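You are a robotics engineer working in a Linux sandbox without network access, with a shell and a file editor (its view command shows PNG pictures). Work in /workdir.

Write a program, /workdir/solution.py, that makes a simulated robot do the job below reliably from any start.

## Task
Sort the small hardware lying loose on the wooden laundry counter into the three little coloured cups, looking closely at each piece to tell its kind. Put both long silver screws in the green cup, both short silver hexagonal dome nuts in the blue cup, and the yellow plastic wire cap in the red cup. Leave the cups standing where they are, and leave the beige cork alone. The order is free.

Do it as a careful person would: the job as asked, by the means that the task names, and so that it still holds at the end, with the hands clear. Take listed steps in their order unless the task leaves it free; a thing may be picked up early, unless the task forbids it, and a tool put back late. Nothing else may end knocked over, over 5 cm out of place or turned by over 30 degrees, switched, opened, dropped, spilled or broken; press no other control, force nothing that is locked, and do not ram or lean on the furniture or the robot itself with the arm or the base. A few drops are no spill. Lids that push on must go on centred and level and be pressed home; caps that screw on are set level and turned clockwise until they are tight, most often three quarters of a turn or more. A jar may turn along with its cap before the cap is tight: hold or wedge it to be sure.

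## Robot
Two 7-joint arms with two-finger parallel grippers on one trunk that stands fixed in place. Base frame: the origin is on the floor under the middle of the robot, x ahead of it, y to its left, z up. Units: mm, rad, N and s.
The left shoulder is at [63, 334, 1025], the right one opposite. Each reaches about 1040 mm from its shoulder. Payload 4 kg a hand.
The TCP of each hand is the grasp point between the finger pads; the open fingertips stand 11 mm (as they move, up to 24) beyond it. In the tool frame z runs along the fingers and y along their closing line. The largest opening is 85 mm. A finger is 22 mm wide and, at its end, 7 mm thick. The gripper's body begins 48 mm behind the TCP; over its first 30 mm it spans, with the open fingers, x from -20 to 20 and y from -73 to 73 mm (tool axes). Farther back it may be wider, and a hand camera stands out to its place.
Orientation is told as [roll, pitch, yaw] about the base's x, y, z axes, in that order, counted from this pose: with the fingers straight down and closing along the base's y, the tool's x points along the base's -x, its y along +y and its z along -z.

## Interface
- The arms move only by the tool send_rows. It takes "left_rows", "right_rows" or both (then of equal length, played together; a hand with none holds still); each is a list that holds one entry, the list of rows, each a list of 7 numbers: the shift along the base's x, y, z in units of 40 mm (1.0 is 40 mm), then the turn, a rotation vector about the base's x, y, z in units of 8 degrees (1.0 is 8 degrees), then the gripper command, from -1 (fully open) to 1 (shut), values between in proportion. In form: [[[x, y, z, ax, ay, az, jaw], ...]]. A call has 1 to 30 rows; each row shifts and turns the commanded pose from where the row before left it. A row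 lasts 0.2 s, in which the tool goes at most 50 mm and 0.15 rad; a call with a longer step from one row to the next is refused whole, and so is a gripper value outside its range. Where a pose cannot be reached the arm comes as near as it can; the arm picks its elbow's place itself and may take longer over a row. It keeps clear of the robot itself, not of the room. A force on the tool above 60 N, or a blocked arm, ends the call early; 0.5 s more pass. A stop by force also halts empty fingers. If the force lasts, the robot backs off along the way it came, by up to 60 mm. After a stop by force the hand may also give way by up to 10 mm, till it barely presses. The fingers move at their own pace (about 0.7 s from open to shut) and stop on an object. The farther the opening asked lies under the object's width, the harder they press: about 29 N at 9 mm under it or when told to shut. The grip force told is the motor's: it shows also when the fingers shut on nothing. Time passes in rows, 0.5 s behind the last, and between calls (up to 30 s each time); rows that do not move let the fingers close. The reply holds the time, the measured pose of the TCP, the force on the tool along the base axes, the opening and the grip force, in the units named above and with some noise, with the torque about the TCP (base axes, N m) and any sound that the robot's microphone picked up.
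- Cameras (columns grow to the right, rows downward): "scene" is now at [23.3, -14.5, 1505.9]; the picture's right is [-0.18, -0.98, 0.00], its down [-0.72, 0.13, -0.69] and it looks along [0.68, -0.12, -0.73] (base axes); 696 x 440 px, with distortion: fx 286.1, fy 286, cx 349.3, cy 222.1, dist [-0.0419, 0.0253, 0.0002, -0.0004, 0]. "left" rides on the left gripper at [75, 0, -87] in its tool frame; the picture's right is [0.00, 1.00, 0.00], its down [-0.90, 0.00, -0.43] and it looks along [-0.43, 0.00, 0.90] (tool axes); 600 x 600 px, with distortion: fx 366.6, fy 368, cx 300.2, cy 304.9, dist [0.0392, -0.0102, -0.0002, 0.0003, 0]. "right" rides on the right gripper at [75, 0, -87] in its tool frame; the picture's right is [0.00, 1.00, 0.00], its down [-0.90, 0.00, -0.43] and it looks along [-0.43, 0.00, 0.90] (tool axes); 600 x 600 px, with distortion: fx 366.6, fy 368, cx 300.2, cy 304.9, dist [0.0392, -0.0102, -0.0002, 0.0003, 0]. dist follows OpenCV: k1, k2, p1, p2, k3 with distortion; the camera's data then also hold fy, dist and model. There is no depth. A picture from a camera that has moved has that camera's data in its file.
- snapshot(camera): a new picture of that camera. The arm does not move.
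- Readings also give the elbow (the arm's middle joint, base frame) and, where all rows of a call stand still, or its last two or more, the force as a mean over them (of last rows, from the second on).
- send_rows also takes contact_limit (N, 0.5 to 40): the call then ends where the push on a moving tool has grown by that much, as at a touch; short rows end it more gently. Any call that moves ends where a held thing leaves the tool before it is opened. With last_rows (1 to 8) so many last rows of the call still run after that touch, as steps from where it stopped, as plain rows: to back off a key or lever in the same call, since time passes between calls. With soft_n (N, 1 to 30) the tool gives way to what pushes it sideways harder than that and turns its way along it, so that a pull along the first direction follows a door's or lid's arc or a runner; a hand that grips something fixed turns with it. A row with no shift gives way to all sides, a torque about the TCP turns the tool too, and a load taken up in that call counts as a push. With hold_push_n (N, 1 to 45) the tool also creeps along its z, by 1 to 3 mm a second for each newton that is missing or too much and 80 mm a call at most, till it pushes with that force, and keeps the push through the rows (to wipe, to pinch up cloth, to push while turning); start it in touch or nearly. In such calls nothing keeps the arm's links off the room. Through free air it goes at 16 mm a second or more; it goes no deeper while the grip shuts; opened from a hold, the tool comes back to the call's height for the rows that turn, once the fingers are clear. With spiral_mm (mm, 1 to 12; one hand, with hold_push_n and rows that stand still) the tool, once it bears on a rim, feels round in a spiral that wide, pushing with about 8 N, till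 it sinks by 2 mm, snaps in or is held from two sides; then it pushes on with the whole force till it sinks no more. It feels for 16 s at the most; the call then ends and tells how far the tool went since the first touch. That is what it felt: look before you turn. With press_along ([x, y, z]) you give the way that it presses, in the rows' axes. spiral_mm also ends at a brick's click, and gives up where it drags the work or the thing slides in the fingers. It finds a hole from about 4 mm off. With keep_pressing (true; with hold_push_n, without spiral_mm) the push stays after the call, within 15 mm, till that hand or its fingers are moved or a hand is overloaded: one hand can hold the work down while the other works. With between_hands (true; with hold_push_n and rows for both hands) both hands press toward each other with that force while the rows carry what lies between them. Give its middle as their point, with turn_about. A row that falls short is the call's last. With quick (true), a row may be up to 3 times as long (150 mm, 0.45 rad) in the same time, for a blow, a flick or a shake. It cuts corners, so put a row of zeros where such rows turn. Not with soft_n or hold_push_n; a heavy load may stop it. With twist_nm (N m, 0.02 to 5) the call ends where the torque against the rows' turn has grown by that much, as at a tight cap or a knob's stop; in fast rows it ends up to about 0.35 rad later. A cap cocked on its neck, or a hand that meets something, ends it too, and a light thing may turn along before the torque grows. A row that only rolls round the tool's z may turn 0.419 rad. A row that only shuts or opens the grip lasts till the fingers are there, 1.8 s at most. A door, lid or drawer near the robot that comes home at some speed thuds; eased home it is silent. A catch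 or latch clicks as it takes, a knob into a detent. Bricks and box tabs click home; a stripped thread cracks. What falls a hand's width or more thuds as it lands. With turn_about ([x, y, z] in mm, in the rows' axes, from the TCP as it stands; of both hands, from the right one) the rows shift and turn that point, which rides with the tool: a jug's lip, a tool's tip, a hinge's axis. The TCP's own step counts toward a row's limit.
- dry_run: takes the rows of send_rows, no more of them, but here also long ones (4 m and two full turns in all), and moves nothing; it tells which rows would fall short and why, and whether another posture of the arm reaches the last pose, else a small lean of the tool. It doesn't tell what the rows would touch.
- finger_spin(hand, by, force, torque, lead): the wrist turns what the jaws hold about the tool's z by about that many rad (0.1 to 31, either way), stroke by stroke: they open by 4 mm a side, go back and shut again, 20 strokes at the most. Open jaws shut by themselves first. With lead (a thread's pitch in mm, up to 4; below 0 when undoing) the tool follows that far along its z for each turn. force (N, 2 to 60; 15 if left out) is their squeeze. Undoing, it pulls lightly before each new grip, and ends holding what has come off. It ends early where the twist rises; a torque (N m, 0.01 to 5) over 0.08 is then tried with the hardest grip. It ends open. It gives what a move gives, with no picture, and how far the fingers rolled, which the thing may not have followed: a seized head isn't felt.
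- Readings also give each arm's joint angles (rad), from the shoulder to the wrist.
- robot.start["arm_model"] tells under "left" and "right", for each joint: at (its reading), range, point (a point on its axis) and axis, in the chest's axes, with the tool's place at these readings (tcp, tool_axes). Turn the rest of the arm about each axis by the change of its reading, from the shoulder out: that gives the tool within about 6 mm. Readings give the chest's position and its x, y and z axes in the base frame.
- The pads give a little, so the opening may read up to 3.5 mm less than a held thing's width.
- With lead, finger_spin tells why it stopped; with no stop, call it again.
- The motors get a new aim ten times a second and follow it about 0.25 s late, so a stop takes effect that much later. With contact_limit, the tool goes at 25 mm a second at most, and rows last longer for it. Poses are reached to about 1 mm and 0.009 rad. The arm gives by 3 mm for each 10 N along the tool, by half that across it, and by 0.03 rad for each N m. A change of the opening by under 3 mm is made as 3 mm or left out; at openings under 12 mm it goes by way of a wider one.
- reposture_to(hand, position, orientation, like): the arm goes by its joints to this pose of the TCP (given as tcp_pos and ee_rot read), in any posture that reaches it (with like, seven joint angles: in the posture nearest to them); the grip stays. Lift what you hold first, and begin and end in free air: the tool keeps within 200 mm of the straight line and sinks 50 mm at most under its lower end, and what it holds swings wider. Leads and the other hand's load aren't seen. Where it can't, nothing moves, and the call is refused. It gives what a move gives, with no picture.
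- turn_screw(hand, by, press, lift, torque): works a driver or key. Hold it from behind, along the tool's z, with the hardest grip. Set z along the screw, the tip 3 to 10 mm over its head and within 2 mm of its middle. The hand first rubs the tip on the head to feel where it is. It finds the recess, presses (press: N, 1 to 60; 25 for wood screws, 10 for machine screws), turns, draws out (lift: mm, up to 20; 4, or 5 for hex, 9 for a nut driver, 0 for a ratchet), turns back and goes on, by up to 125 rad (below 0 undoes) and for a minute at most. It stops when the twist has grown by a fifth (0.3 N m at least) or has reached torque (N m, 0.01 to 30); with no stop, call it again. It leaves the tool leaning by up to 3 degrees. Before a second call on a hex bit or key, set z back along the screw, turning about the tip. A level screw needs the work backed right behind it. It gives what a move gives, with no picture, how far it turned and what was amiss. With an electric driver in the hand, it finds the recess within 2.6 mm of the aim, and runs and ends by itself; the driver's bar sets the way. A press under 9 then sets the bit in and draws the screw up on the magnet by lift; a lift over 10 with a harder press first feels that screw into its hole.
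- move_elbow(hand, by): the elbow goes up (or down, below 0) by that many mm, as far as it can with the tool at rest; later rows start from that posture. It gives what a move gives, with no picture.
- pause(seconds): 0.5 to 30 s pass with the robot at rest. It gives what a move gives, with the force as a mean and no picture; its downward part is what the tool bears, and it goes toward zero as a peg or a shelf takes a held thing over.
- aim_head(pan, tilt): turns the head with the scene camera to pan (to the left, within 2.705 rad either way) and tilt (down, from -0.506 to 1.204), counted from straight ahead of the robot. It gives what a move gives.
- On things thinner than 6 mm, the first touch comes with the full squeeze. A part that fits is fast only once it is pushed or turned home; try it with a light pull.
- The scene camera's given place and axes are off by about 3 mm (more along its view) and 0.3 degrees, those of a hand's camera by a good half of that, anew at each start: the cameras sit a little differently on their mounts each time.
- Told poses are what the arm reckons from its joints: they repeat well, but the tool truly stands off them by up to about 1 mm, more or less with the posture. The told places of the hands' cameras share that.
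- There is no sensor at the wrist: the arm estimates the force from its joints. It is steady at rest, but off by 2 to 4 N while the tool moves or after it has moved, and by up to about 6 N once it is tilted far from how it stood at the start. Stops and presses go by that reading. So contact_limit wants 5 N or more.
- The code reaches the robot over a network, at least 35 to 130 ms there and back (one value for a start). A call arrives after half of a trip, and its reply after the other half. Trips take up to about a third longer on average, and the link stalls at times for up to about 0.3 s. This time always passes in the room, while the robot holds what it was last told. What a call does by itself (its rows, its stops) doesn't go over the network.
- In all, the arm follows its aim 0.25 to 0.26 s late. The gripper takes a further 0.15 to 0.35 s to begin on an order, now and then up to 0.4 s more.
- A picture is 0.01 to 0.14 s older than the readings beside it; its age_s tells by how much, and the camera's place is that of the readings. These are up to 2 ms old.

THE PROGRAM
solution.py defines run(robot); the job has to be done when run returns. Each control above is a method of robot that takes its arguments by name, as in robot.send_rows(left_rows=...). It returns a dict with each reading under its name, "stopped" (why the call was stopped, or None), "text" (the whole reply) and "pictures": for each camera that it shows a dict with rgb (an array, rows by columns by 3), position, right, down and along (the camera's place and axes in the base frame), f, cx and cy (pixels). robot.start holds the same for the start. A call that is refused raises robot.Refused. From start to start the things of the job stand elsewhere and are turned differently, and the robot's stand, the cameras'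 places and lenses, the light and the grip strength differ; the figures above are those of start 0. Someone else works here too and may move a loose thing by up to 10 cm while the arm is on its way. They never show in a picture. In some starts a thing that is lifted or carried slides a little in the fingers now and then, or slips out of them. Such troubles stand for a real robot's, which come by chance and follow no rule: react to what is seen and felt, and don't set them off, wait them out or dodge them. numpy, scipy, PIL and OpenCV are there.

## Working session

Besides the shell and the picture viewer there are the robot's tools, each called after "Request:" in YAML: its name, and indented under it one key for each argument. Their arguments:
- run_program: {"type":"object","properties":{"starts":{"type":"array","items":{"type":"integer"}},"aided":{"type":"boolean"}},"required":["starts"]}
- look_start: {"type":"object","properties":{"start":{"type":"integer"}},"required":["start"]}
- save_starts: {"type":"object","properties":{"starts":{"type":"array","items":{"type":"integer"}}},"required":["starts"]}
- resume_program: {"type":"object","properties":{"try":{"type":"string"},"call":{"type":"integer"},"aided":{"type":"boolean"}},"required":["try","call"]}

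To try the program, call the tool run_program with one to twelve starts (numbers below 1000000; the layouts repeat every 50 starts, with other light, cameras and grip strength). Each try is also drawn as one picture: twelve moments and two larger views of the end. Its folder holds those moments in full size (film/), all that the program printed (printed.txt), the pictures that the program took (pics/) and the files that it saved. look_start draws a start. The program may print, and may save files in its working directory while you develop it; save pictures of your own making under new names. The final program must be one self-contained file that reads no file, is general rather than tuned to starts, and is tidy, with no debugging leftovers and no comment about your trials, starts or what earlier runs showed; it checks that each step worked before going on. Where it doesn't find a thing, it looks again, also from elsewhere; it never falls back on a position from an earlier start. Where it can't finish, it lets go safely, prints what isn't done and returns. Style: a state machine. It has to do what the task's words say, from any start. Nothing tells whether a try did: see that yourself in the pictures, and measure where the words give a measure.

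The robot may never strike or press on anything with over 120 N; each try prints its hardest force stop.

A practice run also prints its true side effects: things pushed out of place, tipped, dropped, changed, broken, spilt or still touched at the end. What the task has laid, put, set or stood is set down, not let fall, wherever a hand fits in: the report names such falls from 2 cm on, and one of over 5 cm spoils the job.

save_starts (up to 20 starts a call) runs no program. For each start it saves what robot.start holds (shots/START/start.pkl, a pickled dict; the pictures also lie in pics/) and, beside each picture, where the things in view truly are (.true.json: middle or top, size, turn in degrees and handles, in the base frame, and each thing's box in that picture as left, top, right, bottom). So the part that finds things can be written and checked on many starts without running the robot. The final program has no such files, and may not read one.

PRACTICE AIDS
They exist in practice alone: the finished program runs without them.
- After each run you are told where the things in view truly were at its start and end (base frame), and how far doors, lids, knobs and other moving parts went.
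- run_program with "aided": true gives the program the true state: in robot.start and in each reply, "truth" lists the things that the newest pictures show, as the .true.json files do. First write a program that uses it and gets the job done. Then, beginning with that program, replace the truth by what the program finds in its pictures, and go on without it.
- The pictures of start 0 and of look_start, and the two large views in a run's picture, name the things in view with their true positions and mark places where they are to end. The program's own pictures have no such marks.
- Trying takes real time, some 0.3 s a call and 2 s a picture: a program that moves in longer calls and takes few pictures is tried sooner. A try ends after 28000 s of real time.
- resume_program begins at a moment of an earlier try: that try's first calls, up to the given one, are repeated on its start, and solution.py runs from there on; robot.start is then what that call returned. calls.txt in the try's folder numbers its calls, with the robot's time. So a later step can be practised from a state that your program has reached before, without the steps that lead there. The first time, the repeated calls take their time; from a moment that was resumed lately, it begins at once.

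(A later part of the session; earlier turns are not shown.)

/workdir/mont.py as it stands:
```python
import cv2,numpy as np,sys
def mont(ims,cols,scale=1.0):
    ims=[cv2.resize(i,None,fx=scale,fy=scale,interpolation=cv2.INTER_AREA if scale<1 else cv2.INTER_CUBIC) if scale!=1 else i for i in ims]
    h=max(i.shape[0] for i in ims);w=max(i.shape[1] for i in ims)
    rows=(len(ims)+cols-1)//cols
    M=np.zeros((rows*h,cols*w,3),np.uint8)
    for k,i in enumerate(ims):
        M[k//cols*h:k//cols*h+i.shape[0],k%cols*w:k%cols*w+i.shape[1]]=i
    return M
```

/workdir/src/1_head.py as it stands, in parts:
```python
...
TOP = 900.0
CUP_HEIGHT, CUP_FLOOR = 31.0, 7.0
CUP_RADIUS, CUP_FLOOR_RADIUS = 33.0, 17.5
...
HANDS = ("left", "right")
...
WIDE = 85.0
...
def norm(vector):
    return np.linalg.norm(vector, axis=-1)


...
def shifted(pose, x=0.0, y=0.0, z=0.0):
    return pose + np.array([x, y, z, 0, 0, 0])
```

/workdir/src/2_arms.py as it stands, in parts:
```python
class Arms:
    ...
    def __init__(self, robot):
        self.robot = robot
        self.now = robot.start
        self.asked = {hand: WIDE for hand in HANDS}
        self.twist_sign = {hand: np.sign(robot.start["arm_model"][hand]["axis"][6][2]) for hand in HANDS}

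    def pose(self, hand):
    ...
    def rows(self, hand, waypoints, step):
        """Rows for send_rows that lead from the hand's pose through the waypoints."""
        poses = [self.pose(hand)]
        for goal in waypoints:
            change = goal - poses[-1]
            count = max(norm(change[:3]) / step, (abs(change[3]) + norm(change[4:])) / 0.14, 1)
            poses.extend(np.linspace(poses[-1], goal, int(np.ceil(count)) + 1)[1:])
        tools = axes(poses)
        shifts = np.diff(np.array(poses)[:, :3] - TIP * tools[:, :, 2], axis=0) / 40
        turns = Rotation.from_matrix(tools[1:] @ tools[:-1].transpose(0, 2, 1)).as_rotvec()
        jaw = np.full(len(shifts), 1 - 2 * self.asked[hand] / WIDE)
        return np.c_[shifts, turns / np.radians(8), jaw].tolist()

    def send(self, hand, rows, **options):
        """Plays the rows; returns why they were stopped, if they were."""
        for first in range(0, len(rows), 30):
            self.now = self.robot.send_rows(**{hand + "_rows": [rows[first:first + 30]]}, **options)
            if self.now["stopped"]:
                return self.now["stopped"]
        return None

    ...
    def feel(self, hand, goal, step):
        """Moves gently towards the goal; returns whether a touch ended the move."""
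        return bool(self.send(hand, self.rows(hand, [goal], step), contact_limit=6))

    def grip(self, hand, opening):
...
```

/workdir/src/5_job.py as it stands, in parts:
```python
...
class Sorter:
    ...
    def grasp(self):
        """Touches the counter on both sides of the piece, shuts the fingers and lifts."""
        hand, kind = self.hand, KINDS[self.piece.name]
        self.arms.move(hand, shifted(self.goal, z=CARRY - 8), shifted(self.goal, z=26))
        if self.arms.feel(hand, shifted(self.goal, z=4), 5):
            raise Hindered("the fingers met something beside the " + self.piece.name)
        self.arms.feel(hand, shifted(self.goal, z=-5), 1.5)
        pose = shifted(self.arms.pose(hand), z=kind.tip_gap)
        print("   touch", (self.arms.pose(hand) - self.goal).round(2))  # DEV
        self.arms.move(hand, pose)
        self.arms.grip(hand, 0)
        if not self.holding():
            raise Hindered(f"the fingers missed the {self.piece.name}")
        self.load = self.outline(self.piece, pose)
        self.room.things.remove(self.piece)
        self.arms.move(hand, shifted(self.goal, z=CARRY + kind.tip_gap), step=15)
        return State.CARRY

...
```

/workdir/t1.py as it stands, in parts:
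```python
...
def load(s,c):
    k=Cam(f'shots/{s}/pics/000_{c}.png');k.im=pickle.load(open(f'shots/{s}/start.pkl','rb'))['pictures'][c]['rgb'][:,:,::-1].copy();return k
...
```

Request:
run_program:
  starts: [19]
  aided: true

```text
start 19: the program ran to its end; ended at 216 s after 145 calls; force stops 0; side effects: none; picture: runs/007_start19/film.png
truly, at the start (base frame, mm): wood screw middle [765.0, -422.0, 903.0], turned 70.0 degrees; muffin cup middle [811.0, -197.0, 916.0], turned -57.0 degrees; wood screw middle [710.0, 39.0, 903.0], turned -65.0 degrees; cap nut middle [844.0, -391.0, 906.0], turned 178.0 degrees; muffin cup middle [932.0, -159.0, 916.0], turned -23.0 degrees; cap nut middle [802.0, -127.0, 906.0], turned 10.0 degrees; wire cap middle [767.0, 114.0, 911.0], turned -81.0 degrees; muffin cup middle [824.0, 16.0, 916.0], turned -69.0 degrees; shelf pin middle [433.0, -600.0, 1217.0], turned 177.0 degrees; empty root soda can middle [610.0, -510.0, 961.0], turned 120.0 degrees; nuts drawer middle [399.0, -622.0, 1162.0], slid to 0.0 (shut 0.0, open 100.0); shelf pins drawer middle [399.0, -622.0, 1229.0], slid to 0.0 (shut 0.0, open 100.0); felt pads drawer middle [399.0, -622.0, 1295.0], slid to 0.0 (shut 0.0, open 100.0)
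truly, at the end (base frame, mm): muffin cup middle [811.0, -197.0, 916.0], turned -57.0 degrees; wood screw middle [810.0, -196.0, 907.0], turned -89.0 degrees; muffin cup middle [931.0, -158.0, 916.0], turned -23.0 degrees; cap nut middle [933.0, -158.0, 910.0], turned 43.0 degrees; wire cap middle [828.0, 13.0, 915.0], turned -84.0 degrees; muffin cup middle [824.0, 16.0, 916.0], turned -69.0 degrees; wire caps drawer middle [280.0, -622.0, 1229.0], slid to 0.0 (shut 0.0, open 100.0); bumpers drawer middle [280.0, -622.0, 1162.0], slid to 0.0 (shut 0.0, open 100.0); shelf pins drawer middle [399.0, -622.0, 1229.0], slid to 0.0 (shut 0.0, open 100.0); felt pad middle [433.0, -600.0, 1283.0], turned 178.0 degrees; felt pad middle [399.0, -618.0, 1283.0], turned 179.0 degrees; nuts drawer middle [399.0, -622.0, 1162.0], slid to 0.0 (shut 0.0, open 100.0); felt pads drawer middle [399.0, -622.0, 1295.0], slid to 0.0 (shut 0.0, open 100.0); screws drawer middle [399.0, -622.0, 1362.0], slid to 0.0 (shut 0.0, open 100.0); monday morning slider middle [280.0, -681.0, 999.0], slid to 42.0 (shut 0.0, open 42.0); tuesday morning slider middle [280.0, -681.0, 967.0], slid to 42.0 (shut 0.0, open 42.0)
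truly, parts that move: nuts drawer slides from 0 (shut) to 100 (open) mm: 0 at the start, 0 to 0 on the way, 0 at the end; shelf pins drawer slides from 0 (shut) to 100 (open) mm: 0 at the start, 0 to 0 on the way, 0 at the end; felt pads drawer slides from 0 (shut) to 100 (open) mm: 0 at the start, 0 to 0 on the way, 0 at the end; wire caps drawer slides from 0 (shut) to 100 (open) mm: 0 at the start, 0 to 0 on the way, 0 at the end; bumpers drawer slides from 0 (shut) to 100 (open) mm: 0 at the start, 0 to 0 on the way, 0 at the end; peg drawer slides from 0 (shut) to 450 (open) mm: 0 at the start, 0 to 0 on the way, 0 at the end; iron heat dial turns from 0 (shut) to 270 (open) degrees: 0 at the start, 0 to 0 on the way, 0 at the end; tumble dryer start button slides from 0 (shut) to 2 (open) mm: -0 at the start, -0 to -0 on the way, -0 at the end
```

```bash
cd /workdir; grep -v '^  #' runs/007_start19/printed.txt | cut -c1-140 | grep -v "STATE \(CHOOSE\|CONFIRM\|GRASP\|RELEASE\|APPROACH\)"; grep '^  #' runs/007_start19/printed.txt | sed -n '1,4p;28,48p;70,80p' | cut -c1-200
cat > showlog.py <<'E'
import pickle,cv2,numpy as np,sys
from mont import mont
def loadlog(run):
    d=pickle.load(open(run+'/log.pkl','rb'))
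    for l in d['log']: l['pic']['rgb']=cv2.imdecode(l['pic']['rgb'],1)
    return d
if __name__=='__main__':
    d=loadlog(sys.argv[1]);st=sys.argv[2].split(',');ims=[]
    for l in d['log']:
        if l['state'] in st or str(l['n']) in st:
            im=l['pic']['rgb'][:,:,::-1].copy()
            if len(sys.argv)>3: im=im[130:430,150:450].copy()
            else: im=cv2.resize(im,None,fx=.6,fy=.6,interpolation=cv2.INTER_AREA)
            cv2.putText(im,f"{l['n']} {l['state']}",(3,15),0,0.5,(255,255,255),1);ims.append(im)
    cv2.imwrite('v/a.png',mont(ims,5))
E
python3 showlog.py runs/007_start19 APPROACH,CARRY,CONFIRM c
```

```text
STATE PREPARE 0 
counter [ 476. 1148.] [-688.  296.]
STATE SURVEY 4 
STATE INSPECT 18 cap[767. 114.]
   plan cap left [767.   114.   902.19  -0.37   0.19  -0.07] 3.3
   plan cap right [767.   114.   905.61   0.68   0.37   0.25] 5.8
   plan cap left [767.   114.   902.19  -0.37   0.19  -0.07] 3.3
   plan cap right [767.   114.   905.61   0.68   0.37   0.25] 5.8
   touch [-0.19 -0.44 -0.29 -0.    0.   -0.  ]
STATE CARRY 28 cap[767. 114.]
   release [826.4   14.49 919.39  -0.39   0.42  -0.17] [-0.56 -0.05  0.3   0.    0.    0.01]
STATE INSPECT 37 screw[710.  39.]
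   plan screw left [710.    39.   901.64   0.44   0.14   0.06] 7.2
   plan screw right [710.    39.   902.19   0.44   0.18   0.08] 1.6
   plan screw left [710.    39.   901.64   0.44   0.14   0.06] 7.2
   plan screw right [710.    39.   902.19   0.44   0.18   0.08] 1.6
   touch [-0.38 -0.95 -0.21 -0.    0.   -0.  ]
grasp: the right hand fell 5 mm short
STATE RECOVER 49 screw[710.  39.]
STATE INSPECT 53 screw[703.  37.]
   plan screw left [703.    37.   901.82   0.42   0.11   0.  ] 7.4
   plan screw right [703.    37.   902.19   0.42   0.18   0.08] 1.6
   plan screw left [703.    37.   901.82   0.42   0.11   0.  ] 7.4
   plan screw right [703.    37.   902.19   0.42   0.18   0.08] 1.6
   touch [-0.49 -0.23  0.2  -0.    0.   -0.  ]
STATE CARRY 63 screw[703.  37.]
   release [ 810.27 -197.15  917.14    0.18    0.27    0.05] [ 0.11  0.07 -0.48 -0.   -0.    0.  ]
STATE INSPECT 72 nut[ 802. -127.]
   plan nut left [ 802.   -127.    908.3    -0.35    0.48   -0.3 ] 2010.2
   plan nut right [ 802.   -127.    903.77   -0.35    0.33   -0.12] 8.6
   plan nut left [ 802.   -127.    908.3    -0.35    0.48   -0.3 ] 2010.2
   plan nut right [ 802.   -127.    903.77   -0.35    0.33   -0.12] 8.6
   touch [ 0.09  0.21 -0.7  -0.    0.    0.  ]
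STATE CARRY 82 nut[ 802. -127.]
   release [ 937.45 -157.69  923.81    0.19    0.68    0.13] [-0.6   0.28 -0.56  0.   -0.   -0.  ]
STATE INSPECT 91 nut[ 844. -391.]
   plan nut left [ 844.   -391.    900.     -1.61    0.     -0.  ] 4004.5
   plan nut right [ 844.   -391.    904.65   -0.56    0.32   -0.15] 6.0
   plan nut left [ 844.   -391.    900.     -1.61    0.     -0.  ] 4004.5
   plan nut right [ 844.   -391.    904.65   -0.56    0.32   -0.15] 6.0
   touch [ 0.49 -0.31 -0.75  0.    0.   -0.01]
grasp: the right hand fell 5 mm short
STATE RECOVER 101 nut[ 844. -391.]
STATE INSPECT 105 nut[ 844. -380.]
   plan nut left [ 844.   -380.    900.     -1.62    0.     -0.  ] 4004.5
   plan nut right [ 844.   -380.    904.65   -0.58    0.32   -0.16] 6.0
   plan nut left [ 844.   -380.    900.     -1.62    0.     -0.  ] 4004.5
   plan nut right [ 844.   -380.    904.65   -0.58    0.32   -0.16] 6.0
   touch [-0.02 -0.01 -0.65 -0.    0.   -0.  ]
STATE CARRY 115 nut[ 844. -380.]
   release [ 924.68 -159.25  932.59    0.19    0.62    0.12] [-0.43  1.02  0.09  0.   -0.   -0.  ]
STATE INSPECT 124 screw[ 765. -422.]
   plan screw left [ 765.   -422.    900.     -0.35    0.      0.  ] 2006.7
   plan screw right [ 765.   -422.    901.1    -0.35    0.09   -0.03] 0.8
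   plan screw left [ 765.   -422.    900.     -0.35    0.      0.  ] 2006.7
   plan screw right [ 765.   -422.    901.1    -0.35    0.09   -0.03] 0.8
   touch [-0.22  0.2  -0.29 -0.   -0.    0.  ]
STATE CARRY 134 screw[ 765. -422.]
   release [ 810.48 -196.98  920.53    0.18    0.27    0.05] [-0.37  0.77 -0.59  0.   -0.   -0.01]
STATE FINISH 143 screw[ 765. -422.]
END                                                                                                                                         
  #1 repo t7.2 l [309.9, 400.2, 1213.6] w85.2 F[1.1, -0.3, 0.9] q[-0.26, -0.11, 0.01, 1.42, 0.0, 1.83, 0.28] el[15.0, 323.0, 1443.0]  
  #2 repo t15.1 r [310.0, -349.9, 1214.3] w85.2 F[1.7, 0.0, 0.1] q[-0.15, -0.12, -0.05, 1.43, -0.0, 1.83, 0.09] el[7.0, -328.0, 1442.0]  
  #5 send t19.3 r [509.7, -457.8, 1068.3] w85.2 F[0.8, -1.1, -0.3] q[-0.3, 0.21, 0.04, 1.58, -0.11, 1.12, 0.39] el[142.0, -362.0, 1436.0]  
  #7 send t21.1 r [709.6, -458.4, 1068.4] w85.2 F[1.5, -1.2, -0.5] q[-0.21, 0.71, 0.05, 0.79, -0.1, 1.4, 0.25] el[327.0, -391.0, 1344.0]  
  #40 send t73.4 r [663.2, 38.2, 1068.8] w85.2 F[-0.5, -1.6, 0.6] q[0.6, 0.9, -0.1, 0.44, 0.26, 1.58, -0.62] el[333.0, -148.0, 1288.0]  
  #42 send t76.6 r [706.1, 36.7, 965.2] w22.0 F[1.1, -2.2, -1.0] q[0.49, 1.09, -0.2, 0.35, 0.2, 1.52, -0.12] el[391.0, -161.0, 1222.0]  
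  #44 send t78.5 r [704.8, 38.4, 950.7] w22.0 F[1.2, -1.2, 0.1] q[0.49, 1.07, -0.2, 0.43, 0.2, 1.45, -0.14] el[388.0, -161.0, 1227.0]  
  #45 send t80.2 r [706.8, 36.7, 930.7] w22.0 F[-0.2, -1.2, 1.0] q[0.48, 1.06, -0.2, 0.51, 0.2, 1.38, -0.13] el[389.0, -167.0, 1230.0]  
  #46 send t82.2 r [705.3, 36.1, 925.5] w22.0 F[0.2, -1.8, 6.1] q[0.48, 1.07, -0.2, 0.51, 0.2, 1.38, -0.14] el[390.0, -165.0, 1228.0]  
  #47 send t83.0 r [705.3, 36.1, 925.5] w22.0 F[0.2, -1.9, 6.1] q[0.48, 1.07, -0.2, 0.51, 0.2, 1.38, -0.14] el[390.0, -165.0, 1228.0]  
  #48 send t84.5 r [705.9, 36.7, 925.8] w4.7 F[1.2, -1.9, 5.4] q[0.48, 1.07, -0.2, 0.51, 0.2, 1.37, -0.14] el[390.0, -166.0, 1228.0]  
  #49 send t85.8 r [704.5, 36.4, 961.3] w4.7 F[1.1, -1.5, 0.1] q[0.49, 1.09, -0.19, 0.35, 0.2, 1.52, -0.12] el[391.0, -158.0, 1220.0]  
  #50 send t87.3 r [704.6, 36.5, 961.8] w30.1 F[1.1, -1.3, -0.1] q[0.49, 1.09, -0.19, 0.35, 0.2, 1.52, -0.12] el[390.0, -158.0, 1221.0]  
  #51 send t89.0 r [661.2, 12.5, 1068.3] w30.1 F[0.9, -1.1, -2.2] q[0.49, 0.91, -0.19, 0.38, 0.18, 1.66, -0.12] el[355.0, -179.0, 1284.0]  
  #52 send t90.7 r [662.4, 37.4, 1069.0] w85.2 F[0.1, -1.4, -0.6] q[0.61, 0.87, -0.07, 0.48, 0.24, 1.54, -0.63] el[327.0, -151.0, 1296.0]  
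  #54 send t92.3 r [652.5, 37.6, 1066.6] w85.2 F[0.3, -2.2, -0.6] q[0.6, 0.9, -0.08, 0.41, 0.21, 1.63, -0.61] el[335.0, -148.0, 1286.0]  
  #56 send t95.2 r [698.1, 34.7, 965.3] w21.7 F[0.3, -2.1, -1.3] q[0.49, 1.04, -0.17, 0.44, 0.17, 1.48, -0.15] el[382.0, -163.0, 1237.0]  
  #58 send t96.4 r [698.5, 35.6, 953.1] w21.7 F[0.5, -1.0, 0.0] q[0.48, 1.04, -0.22, 0.48, 0.22, 1.43, -0.16] el[384.0, -167.0, 1238.0]  
  #59 send t98.0 r [698.9, 35.0, 929.7] w21.7 F[0.2, -2.0, -0.6] q[0.48, 1.04, -0.22, 0.57, 0.22, 1.35, -0.17] el[384.0, -170.0, 1240.0]  
  #60 send t100.2 r [698.1, 34.9, 925.9] w21.7 F[-0.6, -2.1, 1.0] q[0.48, 1.04, -0.21, 0.58, 0.22, 1.34, -0.18] el[384.0, -170.0, 1240.0] stopped in row 7 (right hand): the force on the tool changed b
  #61 send t101.0 r [698.2, 35.0, 925.9] w21.7 F[-0.5, -2.0, 0.3] q[0.48, 1.04, -0.21, 0.58, 0.22, 1.33, -0.18] el[384.0, -170.0, 1240.0]  
  #62 send t102.4 r [698.7, 35.1, 925.7] w4.7 F[-0.1, -1.3, -0.7] q[0.48, 1.04, -0.21, 0.58, 0.22, 1.34, -0.18] el[384.0, -169.0, 1239.0]  
  #63 send t103.7 r [698.1, 35.4, 966.4] w4.7 F[0.3, -1.3, -0.8] q[0.48, 1.05, -0.21, 0.43, 0.21, 1.48, -0.15] el[384.0, -165.0, 1236.0]  
  #64 send t106.8 r [804.3, -199.4, 967.0] w4.7 F[-0.6, -0.5, -0.3] q[0.13, 1.02, -0.18, 0.49, 0.17, 1.36, -0.05] el[416.0, -288.0, 1244.0]  
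  #66 send t107.7 r [804.7, -197.8, 967.8] w4.7 F[0.0, -0.7, -0.7] q[0.14, 1.02, -0.18, 0.49, 0.17, 1.36, -0.05] el[416.0, -287.0, 1244.0]  
  #94 send t146.1 r [836.5, -387.0, 966.5] w30.7 F[0.5, -1.1, -1.7] q[-0.02, 1.07, -0.03, 0.41, 0.18, 1.35, -0.56] el[428.0, -343.0, 1228.0]  
  #96 send t147.3 r [837.0, -387.6, 953.4] w30.7 F[-0.1, -1.3, 0.2] q[-0.03, 1.06, -0.03, 0.46, 0.17, 1.3, -0.56] el[427.0, -346.0, 1230.0]  
  #97 send t149.0 r [835.8, -387.0, 932.5] w30.7 F[0.2, -1.2, 0.8] q[-0.04, 1.04, -0.08, 0.57, 0.23, 1.2, -0.6] el[423.0, -348.0, 1236.0]  
  #98 send t151.0 r [837.0, -387.6, 926.4] w30.7 F[-0.7, -1.1, 4.8] q[-0.04, 1.06, -0.07, 0.56, 0.23, 1.21, -0.6] el[426.0, -348.0, 1231.0]  
  #99 send t151.9 r [837.1, -387.6, 926.4] w30.7 F[-0.5, -1.1, 4.5] q[-0.04, 1.06, -0.07, 0.56, 0.23, 1.21, -0.6] el[427.0, -348.0, 1231.0]  
  #100 send t153.1 r [837.4, -389.1, 926.7] w15.2 F[-0.6, -2.5, 3.9] q[-0.04, 1.07, -0.08, 0.55, 0.23, 1.22, -0.6] el[428.0, -349.0, 1229.0]  
  #101 send t154.4 r [836.4, -385.5, 963.5] w15.2 F[0.5, -1.4, 0.5] q[-0.03, 1.07, -0.07, 0.42, 0.22, 1.34, -0.57] el[428.0, -346.0, 1228.0]  
  #102 send t155.7 r [836.1, -386.4, 963.9] w30.1 F[-0.1, -1.6, 0.4] q[-0.03, 1.07, -0.08, 0.42, 0.22, 1.34, -0.57] el[428.0, -347.0, 1228.0]  
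  #103 send t157.3 r [795.8, -382.7, 1068.1] w30.1 F[0.0, -1.3, -0.9] q[-0.02, 0.93, -0.07, 0.37, 0.21, 1.52, -0.55] el[397.0, -344.0, 1276.0]  
  #104 send t159.2 r [803.7, -390.0, 1067.0] w85.2 F[-0.1, -1.7, -0.6] q[-0.13, 0.93, -0.21, 0.38, 0.15, 1.48, 0.06] el[394.0, -381.0, 1276.0]  
  #106 send t160.8 r [802.9, -379.6, 1068.2] w85.2 F[0.4, -1.8, -0.8] q[-0.12, 0.92, -0.21, 0.4, 0.15, 1.47, 0.03] el[392.0, -376.0, 1279.0]  
```

View /workdir/v/a.png

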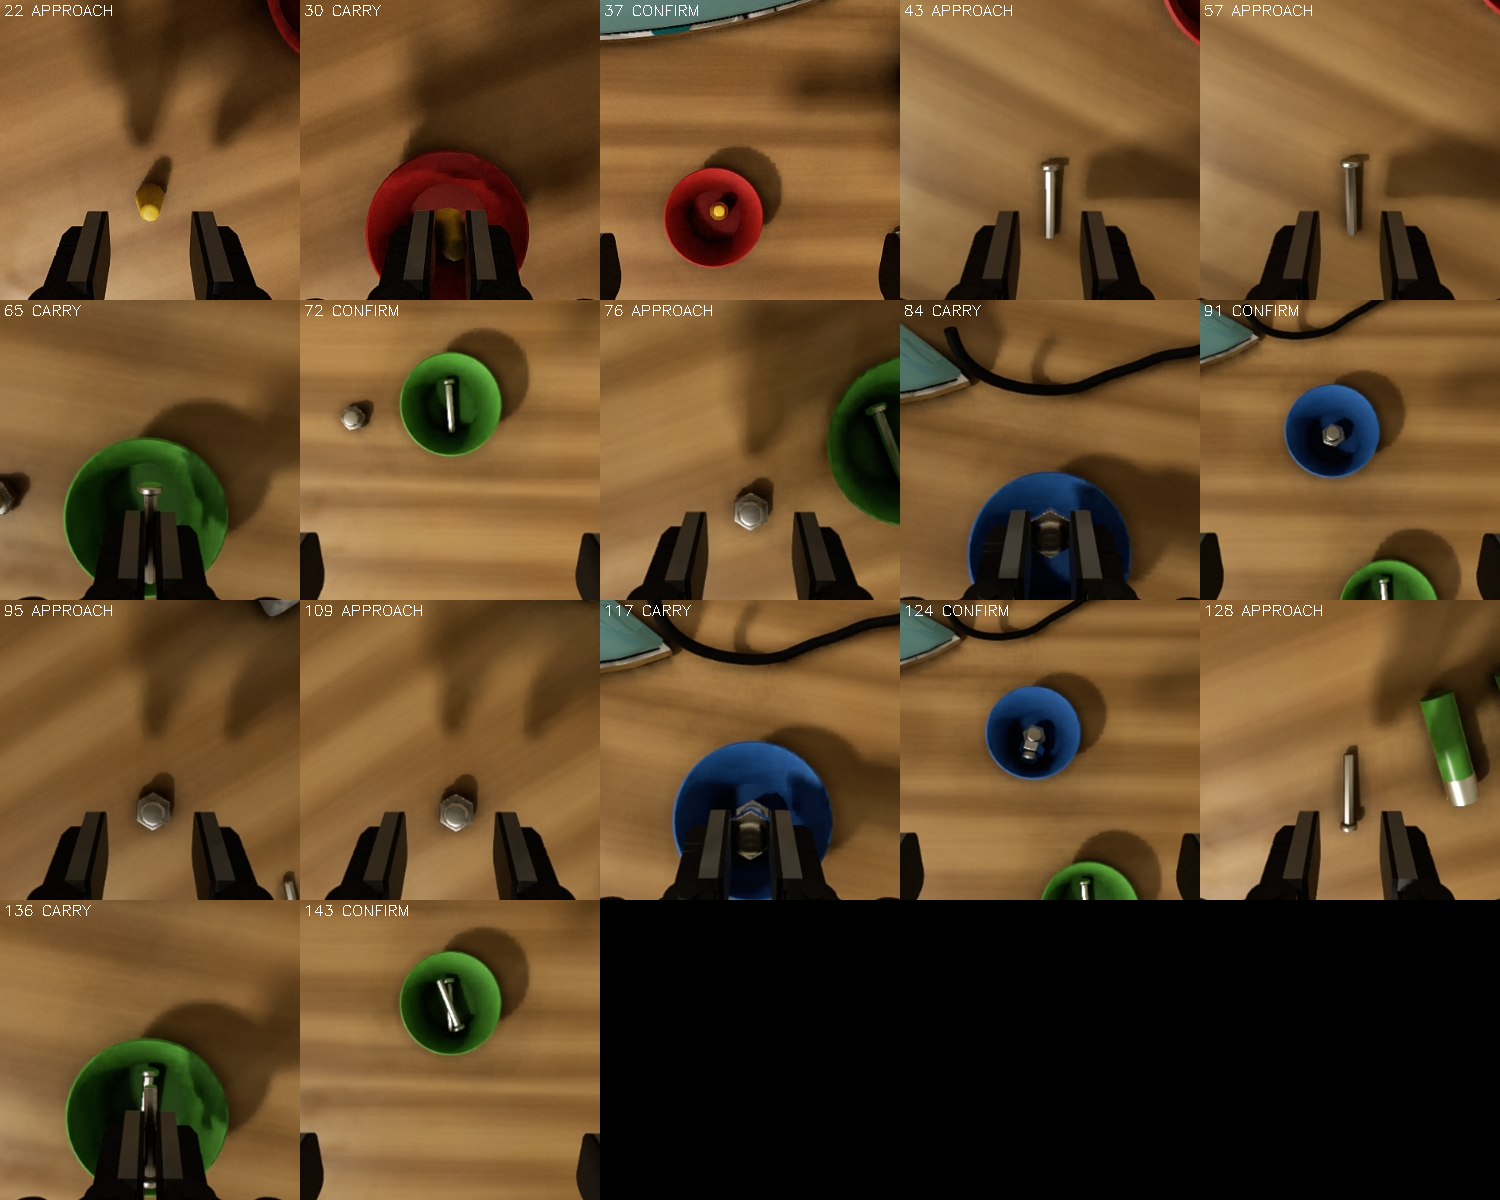

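```bash
cd /workdir/src; python3 - <<'E'
s=open('2_arms.py').read()
s=s.replace('''        self.asked = {hand: WIDE for hand in HANDS}
''','''        self.asked = {hand: WIDE for hand in HANDS}
        self.aim = {hand: None for hand in HANDS}   # the commanded pose, where the hand is held off it
''')
s=s.replace('''        poses = [self.pose(hand)]
''','''        poses = [self.pose(hand) if self.aim[hand] is None else self.aim[hand]]
        self.aim[hand] = None
''')
s=s.replace('''        return bool(self.send(hand, self.rows(hand, [goal], step), contact_limit=6))
''','''        stopped = self.send(hand, self.rows(hand, [goal], step), contact_limit=5.5)
        if not stopped and norm(self.pose(hand)[:3] - goal[:3]) > 1.5:
            self.aim[hand] = goal
        return bool(stopped)
''')
open('2_arms.py','w').write(s)
s=open('1_head.py').read()
s=s.replace("CUP_HEIGHT, CUP_FLOOR = 31.0, 7.0","CUP_HEIGHT, CUP_FLOOR = 31.0, 4.0")
open('1_head.py','w').write(s)
s=open('5_job.py').read()
s=s.replace("shifted(self.goal, z=-5), 1.5","shifted(self.goal, z=-8), 1.5")
open('5_job.py','w').write(s)
E
cat 1_head.py 2_arms.py 3_truth.py 4_room.py 5_job.py 9_dev.py > ../solution.py
```

```text
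(no output)
```

Request:
run_program:
  starts: [2,10,11,12,25,27]
  aided: true

```text
start 2: the program ran to its end; ended at 175 s after 113 calls; force stops 0; side effects: muffin cup was pushed out of place; muffin cup was dropped, not set down; picture: runs/008_start2/film.png
truly, at the start (base frame, mm): wood screw middle [581.0, -89.0, 903.0], turned 4.0 degrees; muffin cup middle [664.0, -141.0, 916.0], turned 18.0 degrees; wood screw middle [504.0, -330.0, 903.0], turned 130.0 degrees; cap nut middle [608.0, -390.0, 906.0], turned -178.0 degrees; muffin cup middle [745.0, -47.0, 916.0], turned 169.0 degrees; cap nut middle [514.0, 205.0, 906.0], turned -4.0 degrees; wire cap middle [551.0, -115.0, 911.0], turned -34.0 degrees; muffin cup middle [632.0, 70.0, 916.0], turned -131.0 degrees; cork middle [602.0, 180.0, 915.0], turned 90.0 degrees; empty root soda can middle [560.0, -510.0, 961.0], turned 120.0 degrees; empty lime fizz can middle [560.0, -600.0, 961.0], turned 90.0 degrees
truly, at the end (base frame, mm): wood screw middle [658.0, -155.0, 907.0], turned -4.0 degrees; muffin cup middle [658.0, -155.0, 916.0], turned 30.0 degrees; wood screw middle [661.0, -157.0, 910.0], turned 158.0 degrees; cap nut middle [661.0, -100.0, 910.0], turned -128.0 degrees; muffin cup middle [667.0, -94.0, 916.0], turned 150.0 degrees; cap nut middle [678.0, -100.0, 912.0], turned -84.0 degrees; wire cap middle [633.0, 71.0, 915.0], turned -28.0 degrees; muffin cup middle [632.0, 70.0, 916.0], turned -131.0 degrees; shelf pins drawer middle [349.0, -622.0, 1229.0], slid to 0.0 (shut 0.0, open 100.0); nuts drawer middle [349.0, -622.0, 1162.0], slid to 0.0 (shut 0.0, open 100.0); magnets drawer middle [112.0, -623.0, 1162.0], slid to 0.0 (shut 0.0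, open 100.0); empty root soda can middle [560.0, -510.0, 961.0], turned 120.0 degrees; wednesday morning slider middle [272.0, -681.0, 935.0], slid to 0.0 (shut 0.0, open 42.0); empty lime fizz can middle [560.0, -600.0, 961.0], turned 90.0 degrees
truly, parts that move: shelf pins drawer slides from 0 (shut) to 100 (open) mm: 0 at the start, 0 to 0 on the way, 0 at the end; nuts drawer slides from 0 (shut) to 100 (open) mm: 0 at the start, 0 to 0 on the way, 0 at the end; wednesday morning slider slides from 0 (shut) to 42 (open) mm: 0 at the start, 0 to 0 on the way, 0 at the end; peg drawer slides from 0 (shut) to 450 (open) mm: 0 at the start, 0 to 0 on the way, 0 at the end; iron heat dial turns from 0 (shut) to 270 (open) degrees: 0 at the start, 0 to 0 on the way, 0 at the end; tumble dryer start button slides from 0 (shut) to 2 (open) mm: -0 at the start, -0 to -0 on the way, -0 at the end; tumble dryer power button slides from 0 (shut) to 2 (open) mm: -0 at the start, -0 to -0 on the way, -0 at the end; tumble dryer program dial turns from 0 (shut) to 315 (open) degrees: -0 at the start, -0 to -0 on the way, -0 at the end

start 10: the program crashed; ended at 119 s after 85 calls; force stops 0; side effects: muffin cup tipped; muffin cup was pushed out of place; cap nut is still touched; muffin cup was dropped, not set down; picture: runs/008_start10/film.png
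truly, at the start (base frame, mm): wood screw middle [730.0, -236.0, 903.0], turned 109.0 degrees; muffin cup middle [491.0, -133.0, 916.0], turned -128.0 degrees; wood screw middle [588.0, -80.0, 903.0], turned 75.0 degrees; cap nut middle [719.0, -271.0, 906.0], turned 164.0 degrees; muffin cup middle [730.0, -106.0, 916.0], turned -164.0 degrees; cap nut middle [586.0, 255.0, 906.0], turned 9.0 degrees; wire cap middle [559.0, 169.0, 911.0], turned -44.0 degrees; muffin cup middle [617.0, 92.0, 916.0], turned -98.0 degrees; cork middle [660.0, 251.0, 915.0], turned 90.0 degrees
truly, at the end (base frame, mm): muffin cup middle [491.0, -133.0, 916.0], turned -128.0 degrees; wood screw middle [491.0, -133.0, 911.0], turned 114.0 degrees; muffin cup middle [801.0, 47.0, 925.0], turned -106.0 degrees; cap nut middle [785.0, 77.0, 951.0], turned -45.0 degrees; wire cap middle [617.0, 91.0, 915.0], turned -38.0 degrees; muffin cup middle [617.0, 92.0, 916.0], turned -97.0 degrees; iron middle [960.0, 41.0, 976.0], turned 90.0 degrees; cork middle [660.0, 251.0, 915.0], turned 90.0 degrees; iron cord middle [1007.0, -202.0, 913.0]; peg drawer middle [683.0, -205.0, 735.0], slid to 0.0 (shut 0.0, open 450.0)
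truly, parts that move: shelf pins drawer slides from 0 (shut) to 100 (open) mm: 0 at the start, 0 to 0 on the way, 0 at the end; nuts drawer slides from 0 (shut) to 100 (open) mm: 0 at the start, 0 to 0 on the way, 0 at the end; felt pads drawer slides from 0 (shut) to 100 (open) mm: 0 at the start, 0 to 0 on the way, 0 at the end; bumpers drawer slides from 0 (shut) to 100 (open) mm: 0 at the start, 0 to 0 on the way, 0 at the end; wednesday morning slider slides from 0 (shut) to 42 (open) mm: 0 at the start, 0 to 0 on the way, 0 at the end; peg drawer slides from 0 (shut) to 450 (open) mm: 0 at the start, 0 to 0 on the way, 0 at the end; iron heat dial turns from 0 (shut) to 270 (open) degrees: 0 at the start, 0 to 0 on the way, 0 at the end; tumble dryer start button slides from 0 (shut) to 2 (open) mm: -0 at the start, -0 to -0 on the way, -0 at the end
                                                                                                                                                                                                                                                                                                                                                                                                                                                                                                                                                                                                                                                                                                                                                                                                                                                                                                                                                                                                                                                                                                                                                                                                                                                                                                                                                                                                                                                                                                                                                                                         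                                                                                                                                                                                                                                                                                                                                                                       
Traceback (most recent call last):
  File "solution.py", line 698, in run
    job.run()
    ~~~~~~~^^
  File "solution.py", line 461, in run
    state = getattr(self, state.name.lower())()
  File "solution.py", line 693, in g
    return f()
  File "solution.py", line 626, in carry
    if norm(cup.xy - before.xy) > 6:
            ^^^^^^
AttributeError: 'NoneType' object has no attribute 'xy'

start 11: the program ran to its end; ended at 175 s after 115 calls; force stops 0; side effects: none; picture: runs/008_start11/film.png
truly, at the start (base frame, mm): wood screw middle [469.0, -26.0, 903.0], turned -48.0 degrees; muffin cup middle [839.0, -135.0, 916.0], turned 127.0 degrees; wood screw middle [649.0, 161.0, 903.0], turned 36.0 degrees; cap nut middle [590.0, -220.0, 906.0], turned 103.0 degrees; muffin cup middle [838.0, 8.0, 916.0], turned 145.0 degrees; cap nut middle [488.0, 120.0, 906.0], turned -34.0 degrees; wire cap middle [721.0, -66.0, 911.0], turned -26.0 degrees; muffin cup middle [603.0, 38.0, 916.0], turned -130.0 degrees; cork middle [660.0, 229.0, 915.0], turned 90.0 degrees
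truly, at the end (base frame, mm): wood screw middle [844.0, -134.0, 911.0], turned -3.0 degrees; muffin cup middle [839.0, -135.0, 916.0], turned 127.0 degrees; wood screw middle [837.0, -142.0, 913.0], turned 66.0 degrees; cap nut middle [830.0, 11.0, 910.0], turned 130.0 degrees; muffin cup middle [838.0, 9.0, 916.0], turned 146.0 degrees; cap nut middle [847.0, 14.0, 912.0], turned -41.0 degrees; wire cap middle [603.0, 39.0, 915.0], turned -11.0 degrees; muffin cup middle [603.0, 38.0, 916.0], turned -130.0 degrees; cap nut middle [315.0, -600.0, 1155.0], turned -177.0 degrees; felt pad middle [315.0, -600.0, 1283.0], turned 177.0 degrees; felt pad middle [383.0, -600.0, 1283.0], turned 178.0 degrees; shelf pins drawer middle [349.0, -622.0, 1229.0], slid to 0.0 (shut 0.0, open 100.0); felt pad middle [349.0, -618.0, 1283.0], turned 179.0 degrees; nuts drawer middle [349.0, -622.0, 1162.0], slid to 0.0 (shut 0.0, open 100.0); door bumper middle [196.0, -600.0, 1153.0], turned 178.0 degrees; wire caps drawer middle [230.0, -622.0, 1229.0], slid to 0.0 (shut 0.0, open 100.0)
truly, parts that move: shelf pins drawer slides from 0 (shut) to 100 (open) mm: 0 at the start, 0 to 0 on the way, 0 at the end; nuts drawer slides from 0 (shut) to 100 (open) mm: 0 at the start, 0 to 0 on the way, 0 at the end; felt pads drawer slides from 0 (shut) to 100 (open) mm: 0 at the start, 0 to 0 on the way, 0 at the end; bumpers drawer slides from 0 (shut) to 100 (open) mm: 0 at the start, 0 to 0 on the way, 0 at the end; wednesday morning slider slides from 0 (shut) to 42 (open) mm: 0 at the start, 0 to 0 on the way, 0 at the end; wire caps drawer slides from 0 (shut) to 100 (open) mm: 0 at the start, 0 to 0 on the way, 0 at the end; peg drawer slides from 0 (shut) to 450 (open) mm: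 0 at the start, 0 to 0 on the way, 0 at the end; iron heat dial turns from 0 (shut) to 270 (open) degrees: 0 at the start, 0 to 0 on the way, 0 at the end

start 12: the program ran to its end; ended at 174 s after 115 calls; force stops 0; side effects: muffin cup was pushed out of place; muffin cup was dropped, not set down; picture: runs/008_start12/film.png
truly, at the start (base frame, mm): wood screw middle [705.0, -450.0, 903.0], turned -45.0 degrees; muffin cup middle [771.0, -298.0, 916.0], turned -44.0 degrees; wood screw middle [626.0, -379.0, 903.0], turned 41.0 degrees; cap nut middle [612.0, -487.0, 906.0], turned -31.0 degrees; muffin cup middle [702.0, -128.0, 916.0], turned 37.0 degrees; cap nut middle [528.0, -132.0, 906.0], turned 42.0 degrees; wire cap middle [466.0, -193.0, 911.0], turned -7.0 degrees; muffin cup middle [639.0, -36.0, 916.0], turned -84.0 degrees; empty root soda can middle [510.0, -560.0, 961.0], turned 120.0 degrees; cork middle [610.0, 55.0, 915.0], turned 90.0 degrees; empty lime fizz can middle [510.0, -650.0, 961.0], turned 90.0 degrees; rechargeable battery middle [670.0, -521.0, 907.0], turned 90.0 degrees; rechargeable battery middle [670.0, -556.0, 907.0], turned 98.0 degrees
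truly, at the end (base frame, mm): wood screw middle [771.0, -297.0, 914.0], turned -10.0 degrees; muffin cup middle [771.0, -297.0, 916.0], turned -44.0 degrees; cap nut middle [711.0, -90.0, 911.0], turned -81.0 degrees; muffin cup middle [705.0, -93.0, 916.0], turned -99.0 degrees; cap nut middle [696.0, -96.0, 910.0], turned 82.0 degrees; wire cap middle [638.0, -30.0, 915.0], turned 1.0 degrees; muffin cup middle [638.0, -30.0, 916.0], turned -85.0 degrees; nuts drawer middle [299.0, -672.0, 1162.0], slid to 0.0 (shut 0.0, open 100.0); empty root soda can middle [510.0, -560.0, 961.0], turned 120.0 degrees; empty lime fizz can middle [510.0, -650.0, 961.0], turned 90.0 degrees
truly, parts that move: nuts drawer slides from 0 (shut) to 100 (open) mm: 0 at the start, 0 to 0 on the way, 0 at the end; friday morning slider slides from 0 (shut) to 42 (open) mm: 0 at the start, 0 to 0 on the way, 0 at the end; wednesday morning slider slides from 0 (shut) to 42 (open) mm: 0 at the start, 0 to 0 on the way, 0 at the end; peg drawer slides from 0 (shut) to 450 (open) mm: 0 at the start, 0 to 0 on the way, 0 at the end; iron heat dial turns from 0 (shut) to 270 (open) degrees: 0 at the start, 0 to 0 on the way, 0 at the end; tumble dryer start button slides from 0 (shut) to 2 (open) mm: -0 at the start, -0 to -0 on the way, -0 at the end; tumble dryer power button slides from 0 (shut) to 2 (open) mm: -0 at the start, -0 to -0 on the way, -0 at the end; left minus contact slides from 0 (shut) to 4 (open) mm: -0 at the start, -0 to -0 on the way, -0 at the end

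start 25: the program ran to its end; ended at 190 s after 132 calls; force stops 0; side effects: muffin cup was pushed out of place; muffin cup was dropped, not set down; picture: runs/008_start25/film.png
truly, at the start (base frame, mm): wood screw middle [495.0, -32.0, 903.0], turned -40.0 degrees; muffin cup middle [601.0, -312.0, 916.0], turned 12.0 degrees; wood screw middle [443.0, -80.0, 903.0], turned -49.0 degrees; cap nut middle [592.0, -486.0, 906.0], turned -136.0 degrees; muffin cup middle [647.0, -206.0, 916.0], turned -119.0 degrees; cap nut middle [495.0, 24.0, 906.0], turned 151.0 degrees; wire cap middle [451.0, -219.0, 911.0], turned 79.0 degrees; muffin cup middle [578.0, -44.0, 916.0], turned -16.0 degrees; empty root soda can middle [510.0, -560.0, 961.0], turned 120.0 degrees; empty lime fizz can middle [510.0, -650.0, 961.0], turned 90.0 degrees; nuts drawer middle [299.0, -673.0, 1162.0], slid to 0.0 (shut 0.0, open 100.0); shelf pins drawer middle [299.0, -673.0, 1229.0], slid to 0.0 (shut 0.0, open 100.0); rechargeable battery middle [670.0, -521.0, 907.0], turned 90.0 degrees; rechargeable battery middle [670.0, -556.0, 907.0], turned 98.0 degrees; door bumper middle [214.0, -650.0, 1153.0], turned 177.0 degrees; felt pad middle [265.0, -650.0, 1283.0], turned 177.0 degrees
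truly, at the end (base frame, mm): wood screw middle [602.0, -327.0, 907.0], turned -126.0 degrees; muffin cup middle [603.0, -327.0, 916.0], turned 27.0 degrees; wood screw middle [606.0, -327.0, 911.0], turned -141.0 degrees; cap nut middle [572.0, -266.0, 910.0], turned 162.0 degrees; muffin cup middle [577.0, -269.0, 916.0], turned 170.0 degrees; cap nut middle [578.0, -280.0, 912.0], turned 79.0 degrees; wire cap middle [597.0, -83.0, 909.0], turned 158.0 degrees; muffin cup middle [599.0, -78.0, 916.0], turned -46.0 degrees; shelf pins drawer middle [299.0, -673.0, 1229.0], slid to 0.0 (shut 0.0, open 100.0); nuts drawer middle [299.0, -673.0, 1162.0], slid to 0.0 (shut 0.0, open 100.0); empty root soda can middle [510.0, -560.0, 961.0], turned 120.0 degrees; empty lime fizz can middle [510.0, -650.0, 961.0], turned 90.0 degrees
truly, parts that move: nuts drawer slides from 0 (shut) to 100 (open) mm: 0 at the start, 0 to 0 on the way, 0 at the end; shelf pins drawer slides from 0 (shut) to 100 (open) mm: 0 at the start, 0 to 0 on the way, 0 at the end; felt pads drawer slides from 0 (shut) to 100 (open) mm: 0 at the start, 0 to 0 on the way, 0 at the end; wire caps drawer slides from 0 (shut) to 100 (open) mm: 0 at the start, 0 to 0 on the way, 0 at the end; bumpers drawer slides from 0 (shut) to 100 (open) mm: 0 at the start, 0 to 0 on the way, 0 at the end; peg drawer slides from 0 (shut) to 450 (open) mm: 0 at the start, 0 to 0 on the way, 0 at the end; iron heat dial turns from 0 (shut) to 270 (open) degrees: 0 at the start, 0 to 0 on the way, 0 at the end; tumble dryer start button slides from 0 (shut) to 2 (open) mm: -0 at the start, -0 to -0 on the way, -0 at the end

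start 27: the program ran to its end; ended at 165 s after 113 calls; force stops 0; side effects: none; picture: runs/008_start27/film.png
truly, at the start (base frame, mm): wood screw middle [484.0, -218.0, 903.0], turned -2.0 degrees; muffin cup middle [567.0, -286.0, 916.0], turned 132.0 degrees; wood screw middle [381.0, -278.0, 903.0], turned 20.0 degrees; cap nut middle [526.0, -469.0, 906.0], turned 127.0 degrees; muffin cup middle [565.0, -134.0, 916.0], turned -75.0 degrees; cap nut middle [475.0, 151.0, 906.0], turned -5.0 degrees; wire cap middle [362.0, -142.0, 911.0], turned -167.0 degrees; muffin cup middle [375.0, -54.0, 916.0], turned -21.0 degrees; empty root soda can middle [410.0, -560.0, 961.0], turned 120.0 degrees; empty lime fizz can middle [410.0, -650.0, 961.0], turned 90.0 degrees; cork middle [429.0, 130.0, 915.0], turned 90.0 degrees; rechargeable battery middle [570.0, -521.0, 907.0], turned 90.0 degrees; rechargeable battery middle [570.0, -556.0, 907.0], turned 98.0 degrees; rechargeable battery middle [570.0, -591.0, 907.0], turned 106.0 degrees; rechargeable battery middle [571.0, -626.0, 907.0], turned 114.0 degrees; tea towel middle [750.0, -350.0, 1257.0], its own corners [[765.0, -497.0, 1171.0], [766.0, -226.0, 1146.0], [724.0, -208.0, 1161.0], [742.0, -484.0, 1145.0]], 15% lying open
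truly, at the end (base frame, mm): wood screw middle [567.0, -286.0, 907.0], turned -80.0 degrees; muffin cup middle [567.0, -286.0, 916.0], turned 132.0 degrees; cap nut middle [555.0, -135.0, 913.0], turned 176.0 degrees; muffin cup middle [564.0, -133.0, 916.0], turned -75.0 degrees; cap nut middle [571.0, -132.0, 910.0], turned -1.0 degrees; wire cap middle [375.0, -55.0, 915.0], turned -148.0 degrees; muffin cup middle [375.0, -54.0, 916.0], turned -21.0 degrees; empty root soda can middle [410.0, -560.0, 961.0], turned 120.0 degrees; nuts drawer middle [199.0, -672.0, 1162.0], slid to 0.0 (shut 0.0, open 100.0); laundry basket middle [600.0, 565.0, 985.0], turned 90.0 degrees; empty lime fizz can middle [410.0, -650.0, 961.0], turned 90.0 degrees; cork middle [429.0, 130.0, 915.0], turned 90.0 degrees; rechargeable battery middle [570.0, -521.0, 907.0], turned 90.0 degrees; tea towel middle [750.0, -350.0, 1257.0], its own corners [[765.0, -497.0, 1171.0], [766.0, -226.0, 1146.0], [724.0, -208.0, 1161.0], [742.0, -484.0, 1145.0]], 15% lying open
truly, parts that move: left minus contact slides from 0 (shut) to 4 (open) mm: -0 at the start, -0 to -0 on the way, -0 at the end; nuts drawer slides from 0 (shut) to 100 (open) mm: 0 at the start, 0 to 0 on the way, 0 at the end; wednesday morning slider slides from 0 (shut) to 42 (open) mm: 0 at the start, 0 to 0 on the way, 0 at the end; peg drawer slides from 0 (shut) to 450 (open) mm: 0 at the start, 0 to 0 on the way, 0 at the end; iron heat dial turns from 0 (shut) to 270 (open) degrees: 0 at the start, 0 to 0 on the way, 0 at the end; tumble dryer start button slides from 0 (shut) to 2 (open) mm: -0 at the start, -0 to -0 on the way, -0 at the end; tumble dryer power button slides from 0 (shut) to 2 (open) mm: -0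 at the start, -0 to -0 on the way, -0 at the end
```

```bash
cd /workdir; cat > trace.py <<'E'
from showlog import *
for run in sys.argv[1:]:
    d=loadlog(run);print(run);known=[]
    for l in d['log']:
        for t in l['truth'] or []:
            if t['name'] in('muffin cup',) :
                c=np.array(t['centre'])
                if not any(np.linalg.norm(c-k)<2.5 for k in known):
                    known.append(c)
                    if len(known)>3: print('  ',l['n'],l['state'],t['name'],c,t['tilt'])
E
python3 trace.py runs/008_start{2,10,12,25}; grep -n "STATE CARRY\|release\|^[a-z]*:" runs/008_start2/printed.txt | cut -c1-150;  python3 showlog.py runs/008_start10 CARRY,CONFIRM,RECOVER
```

```text
runs/008_start2
   35 CONFIRM muffin cup [ 658. -155.  916.] 0
   35 CONFIRM muffin cup [667. -94. 916.] 0
runs/008_start10
   35 CONFIRM muffin cup [793.  81. 926.] 61
   37 INSPECT muffin cup [801.  47. 925.] 77
runs/008_start12
   35 CONFIRM muffin cup [ 684. -116.  924.] 77
   35 CONFIRM muffin cup [638. -30. 916.] 0
   104 CARRY muffin cup [ 686. -105.  926.] 58
   106 CARRY muffin cup [686. -99. 926.] 51
   113 CONFIRM muffin cup [705. -93. 916.] 0
runs/008_start25
   35 CONFIRM muffin cup [ 603. -327.  916.] 0
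   35 CONFIRM muffin cup [ 577. -268.  916.] 0
   92 CONFIRM muffin cup [599. -78. 916.] 0
29:STATE CARRY 26 nut[514. 205.]
34:   release [748.29 -45.46 916.52   0.13   0.22   0.09] [ 0.19 -0.58  0.37 -0.01  0.    0.  ]
57:STATE CARRY 45 screw[581. -89.]
62:   release [ 658.26 -155.15  914.99    1.33    0.      0.  ] [ 0.36  0.56 -0.49 -0.    0.    0.  ]
85:STATE CARRY 64 cap[ 551. -115.]
90:   release [632.12  70.13 913.76   0.61   0.05   0.03] [0.88 0.41 0.39 0.   0.   0.  ]
113:STATE CARRY 83 screw[ 504. -330.]
118:   release [ 657.77 -154.97  913.21    1.33    0.      0.  ] [ 0.13 -0.93 -0.51 -0.    0.    0.  ]
141:STATE CARRY 102 nut[ 608. -390.]
146:   release [661.66 -96.43 923.92   0.63   0.     0.  ] [ 0.45 -0.48  0.28  0.    0.01  0.  ]
```

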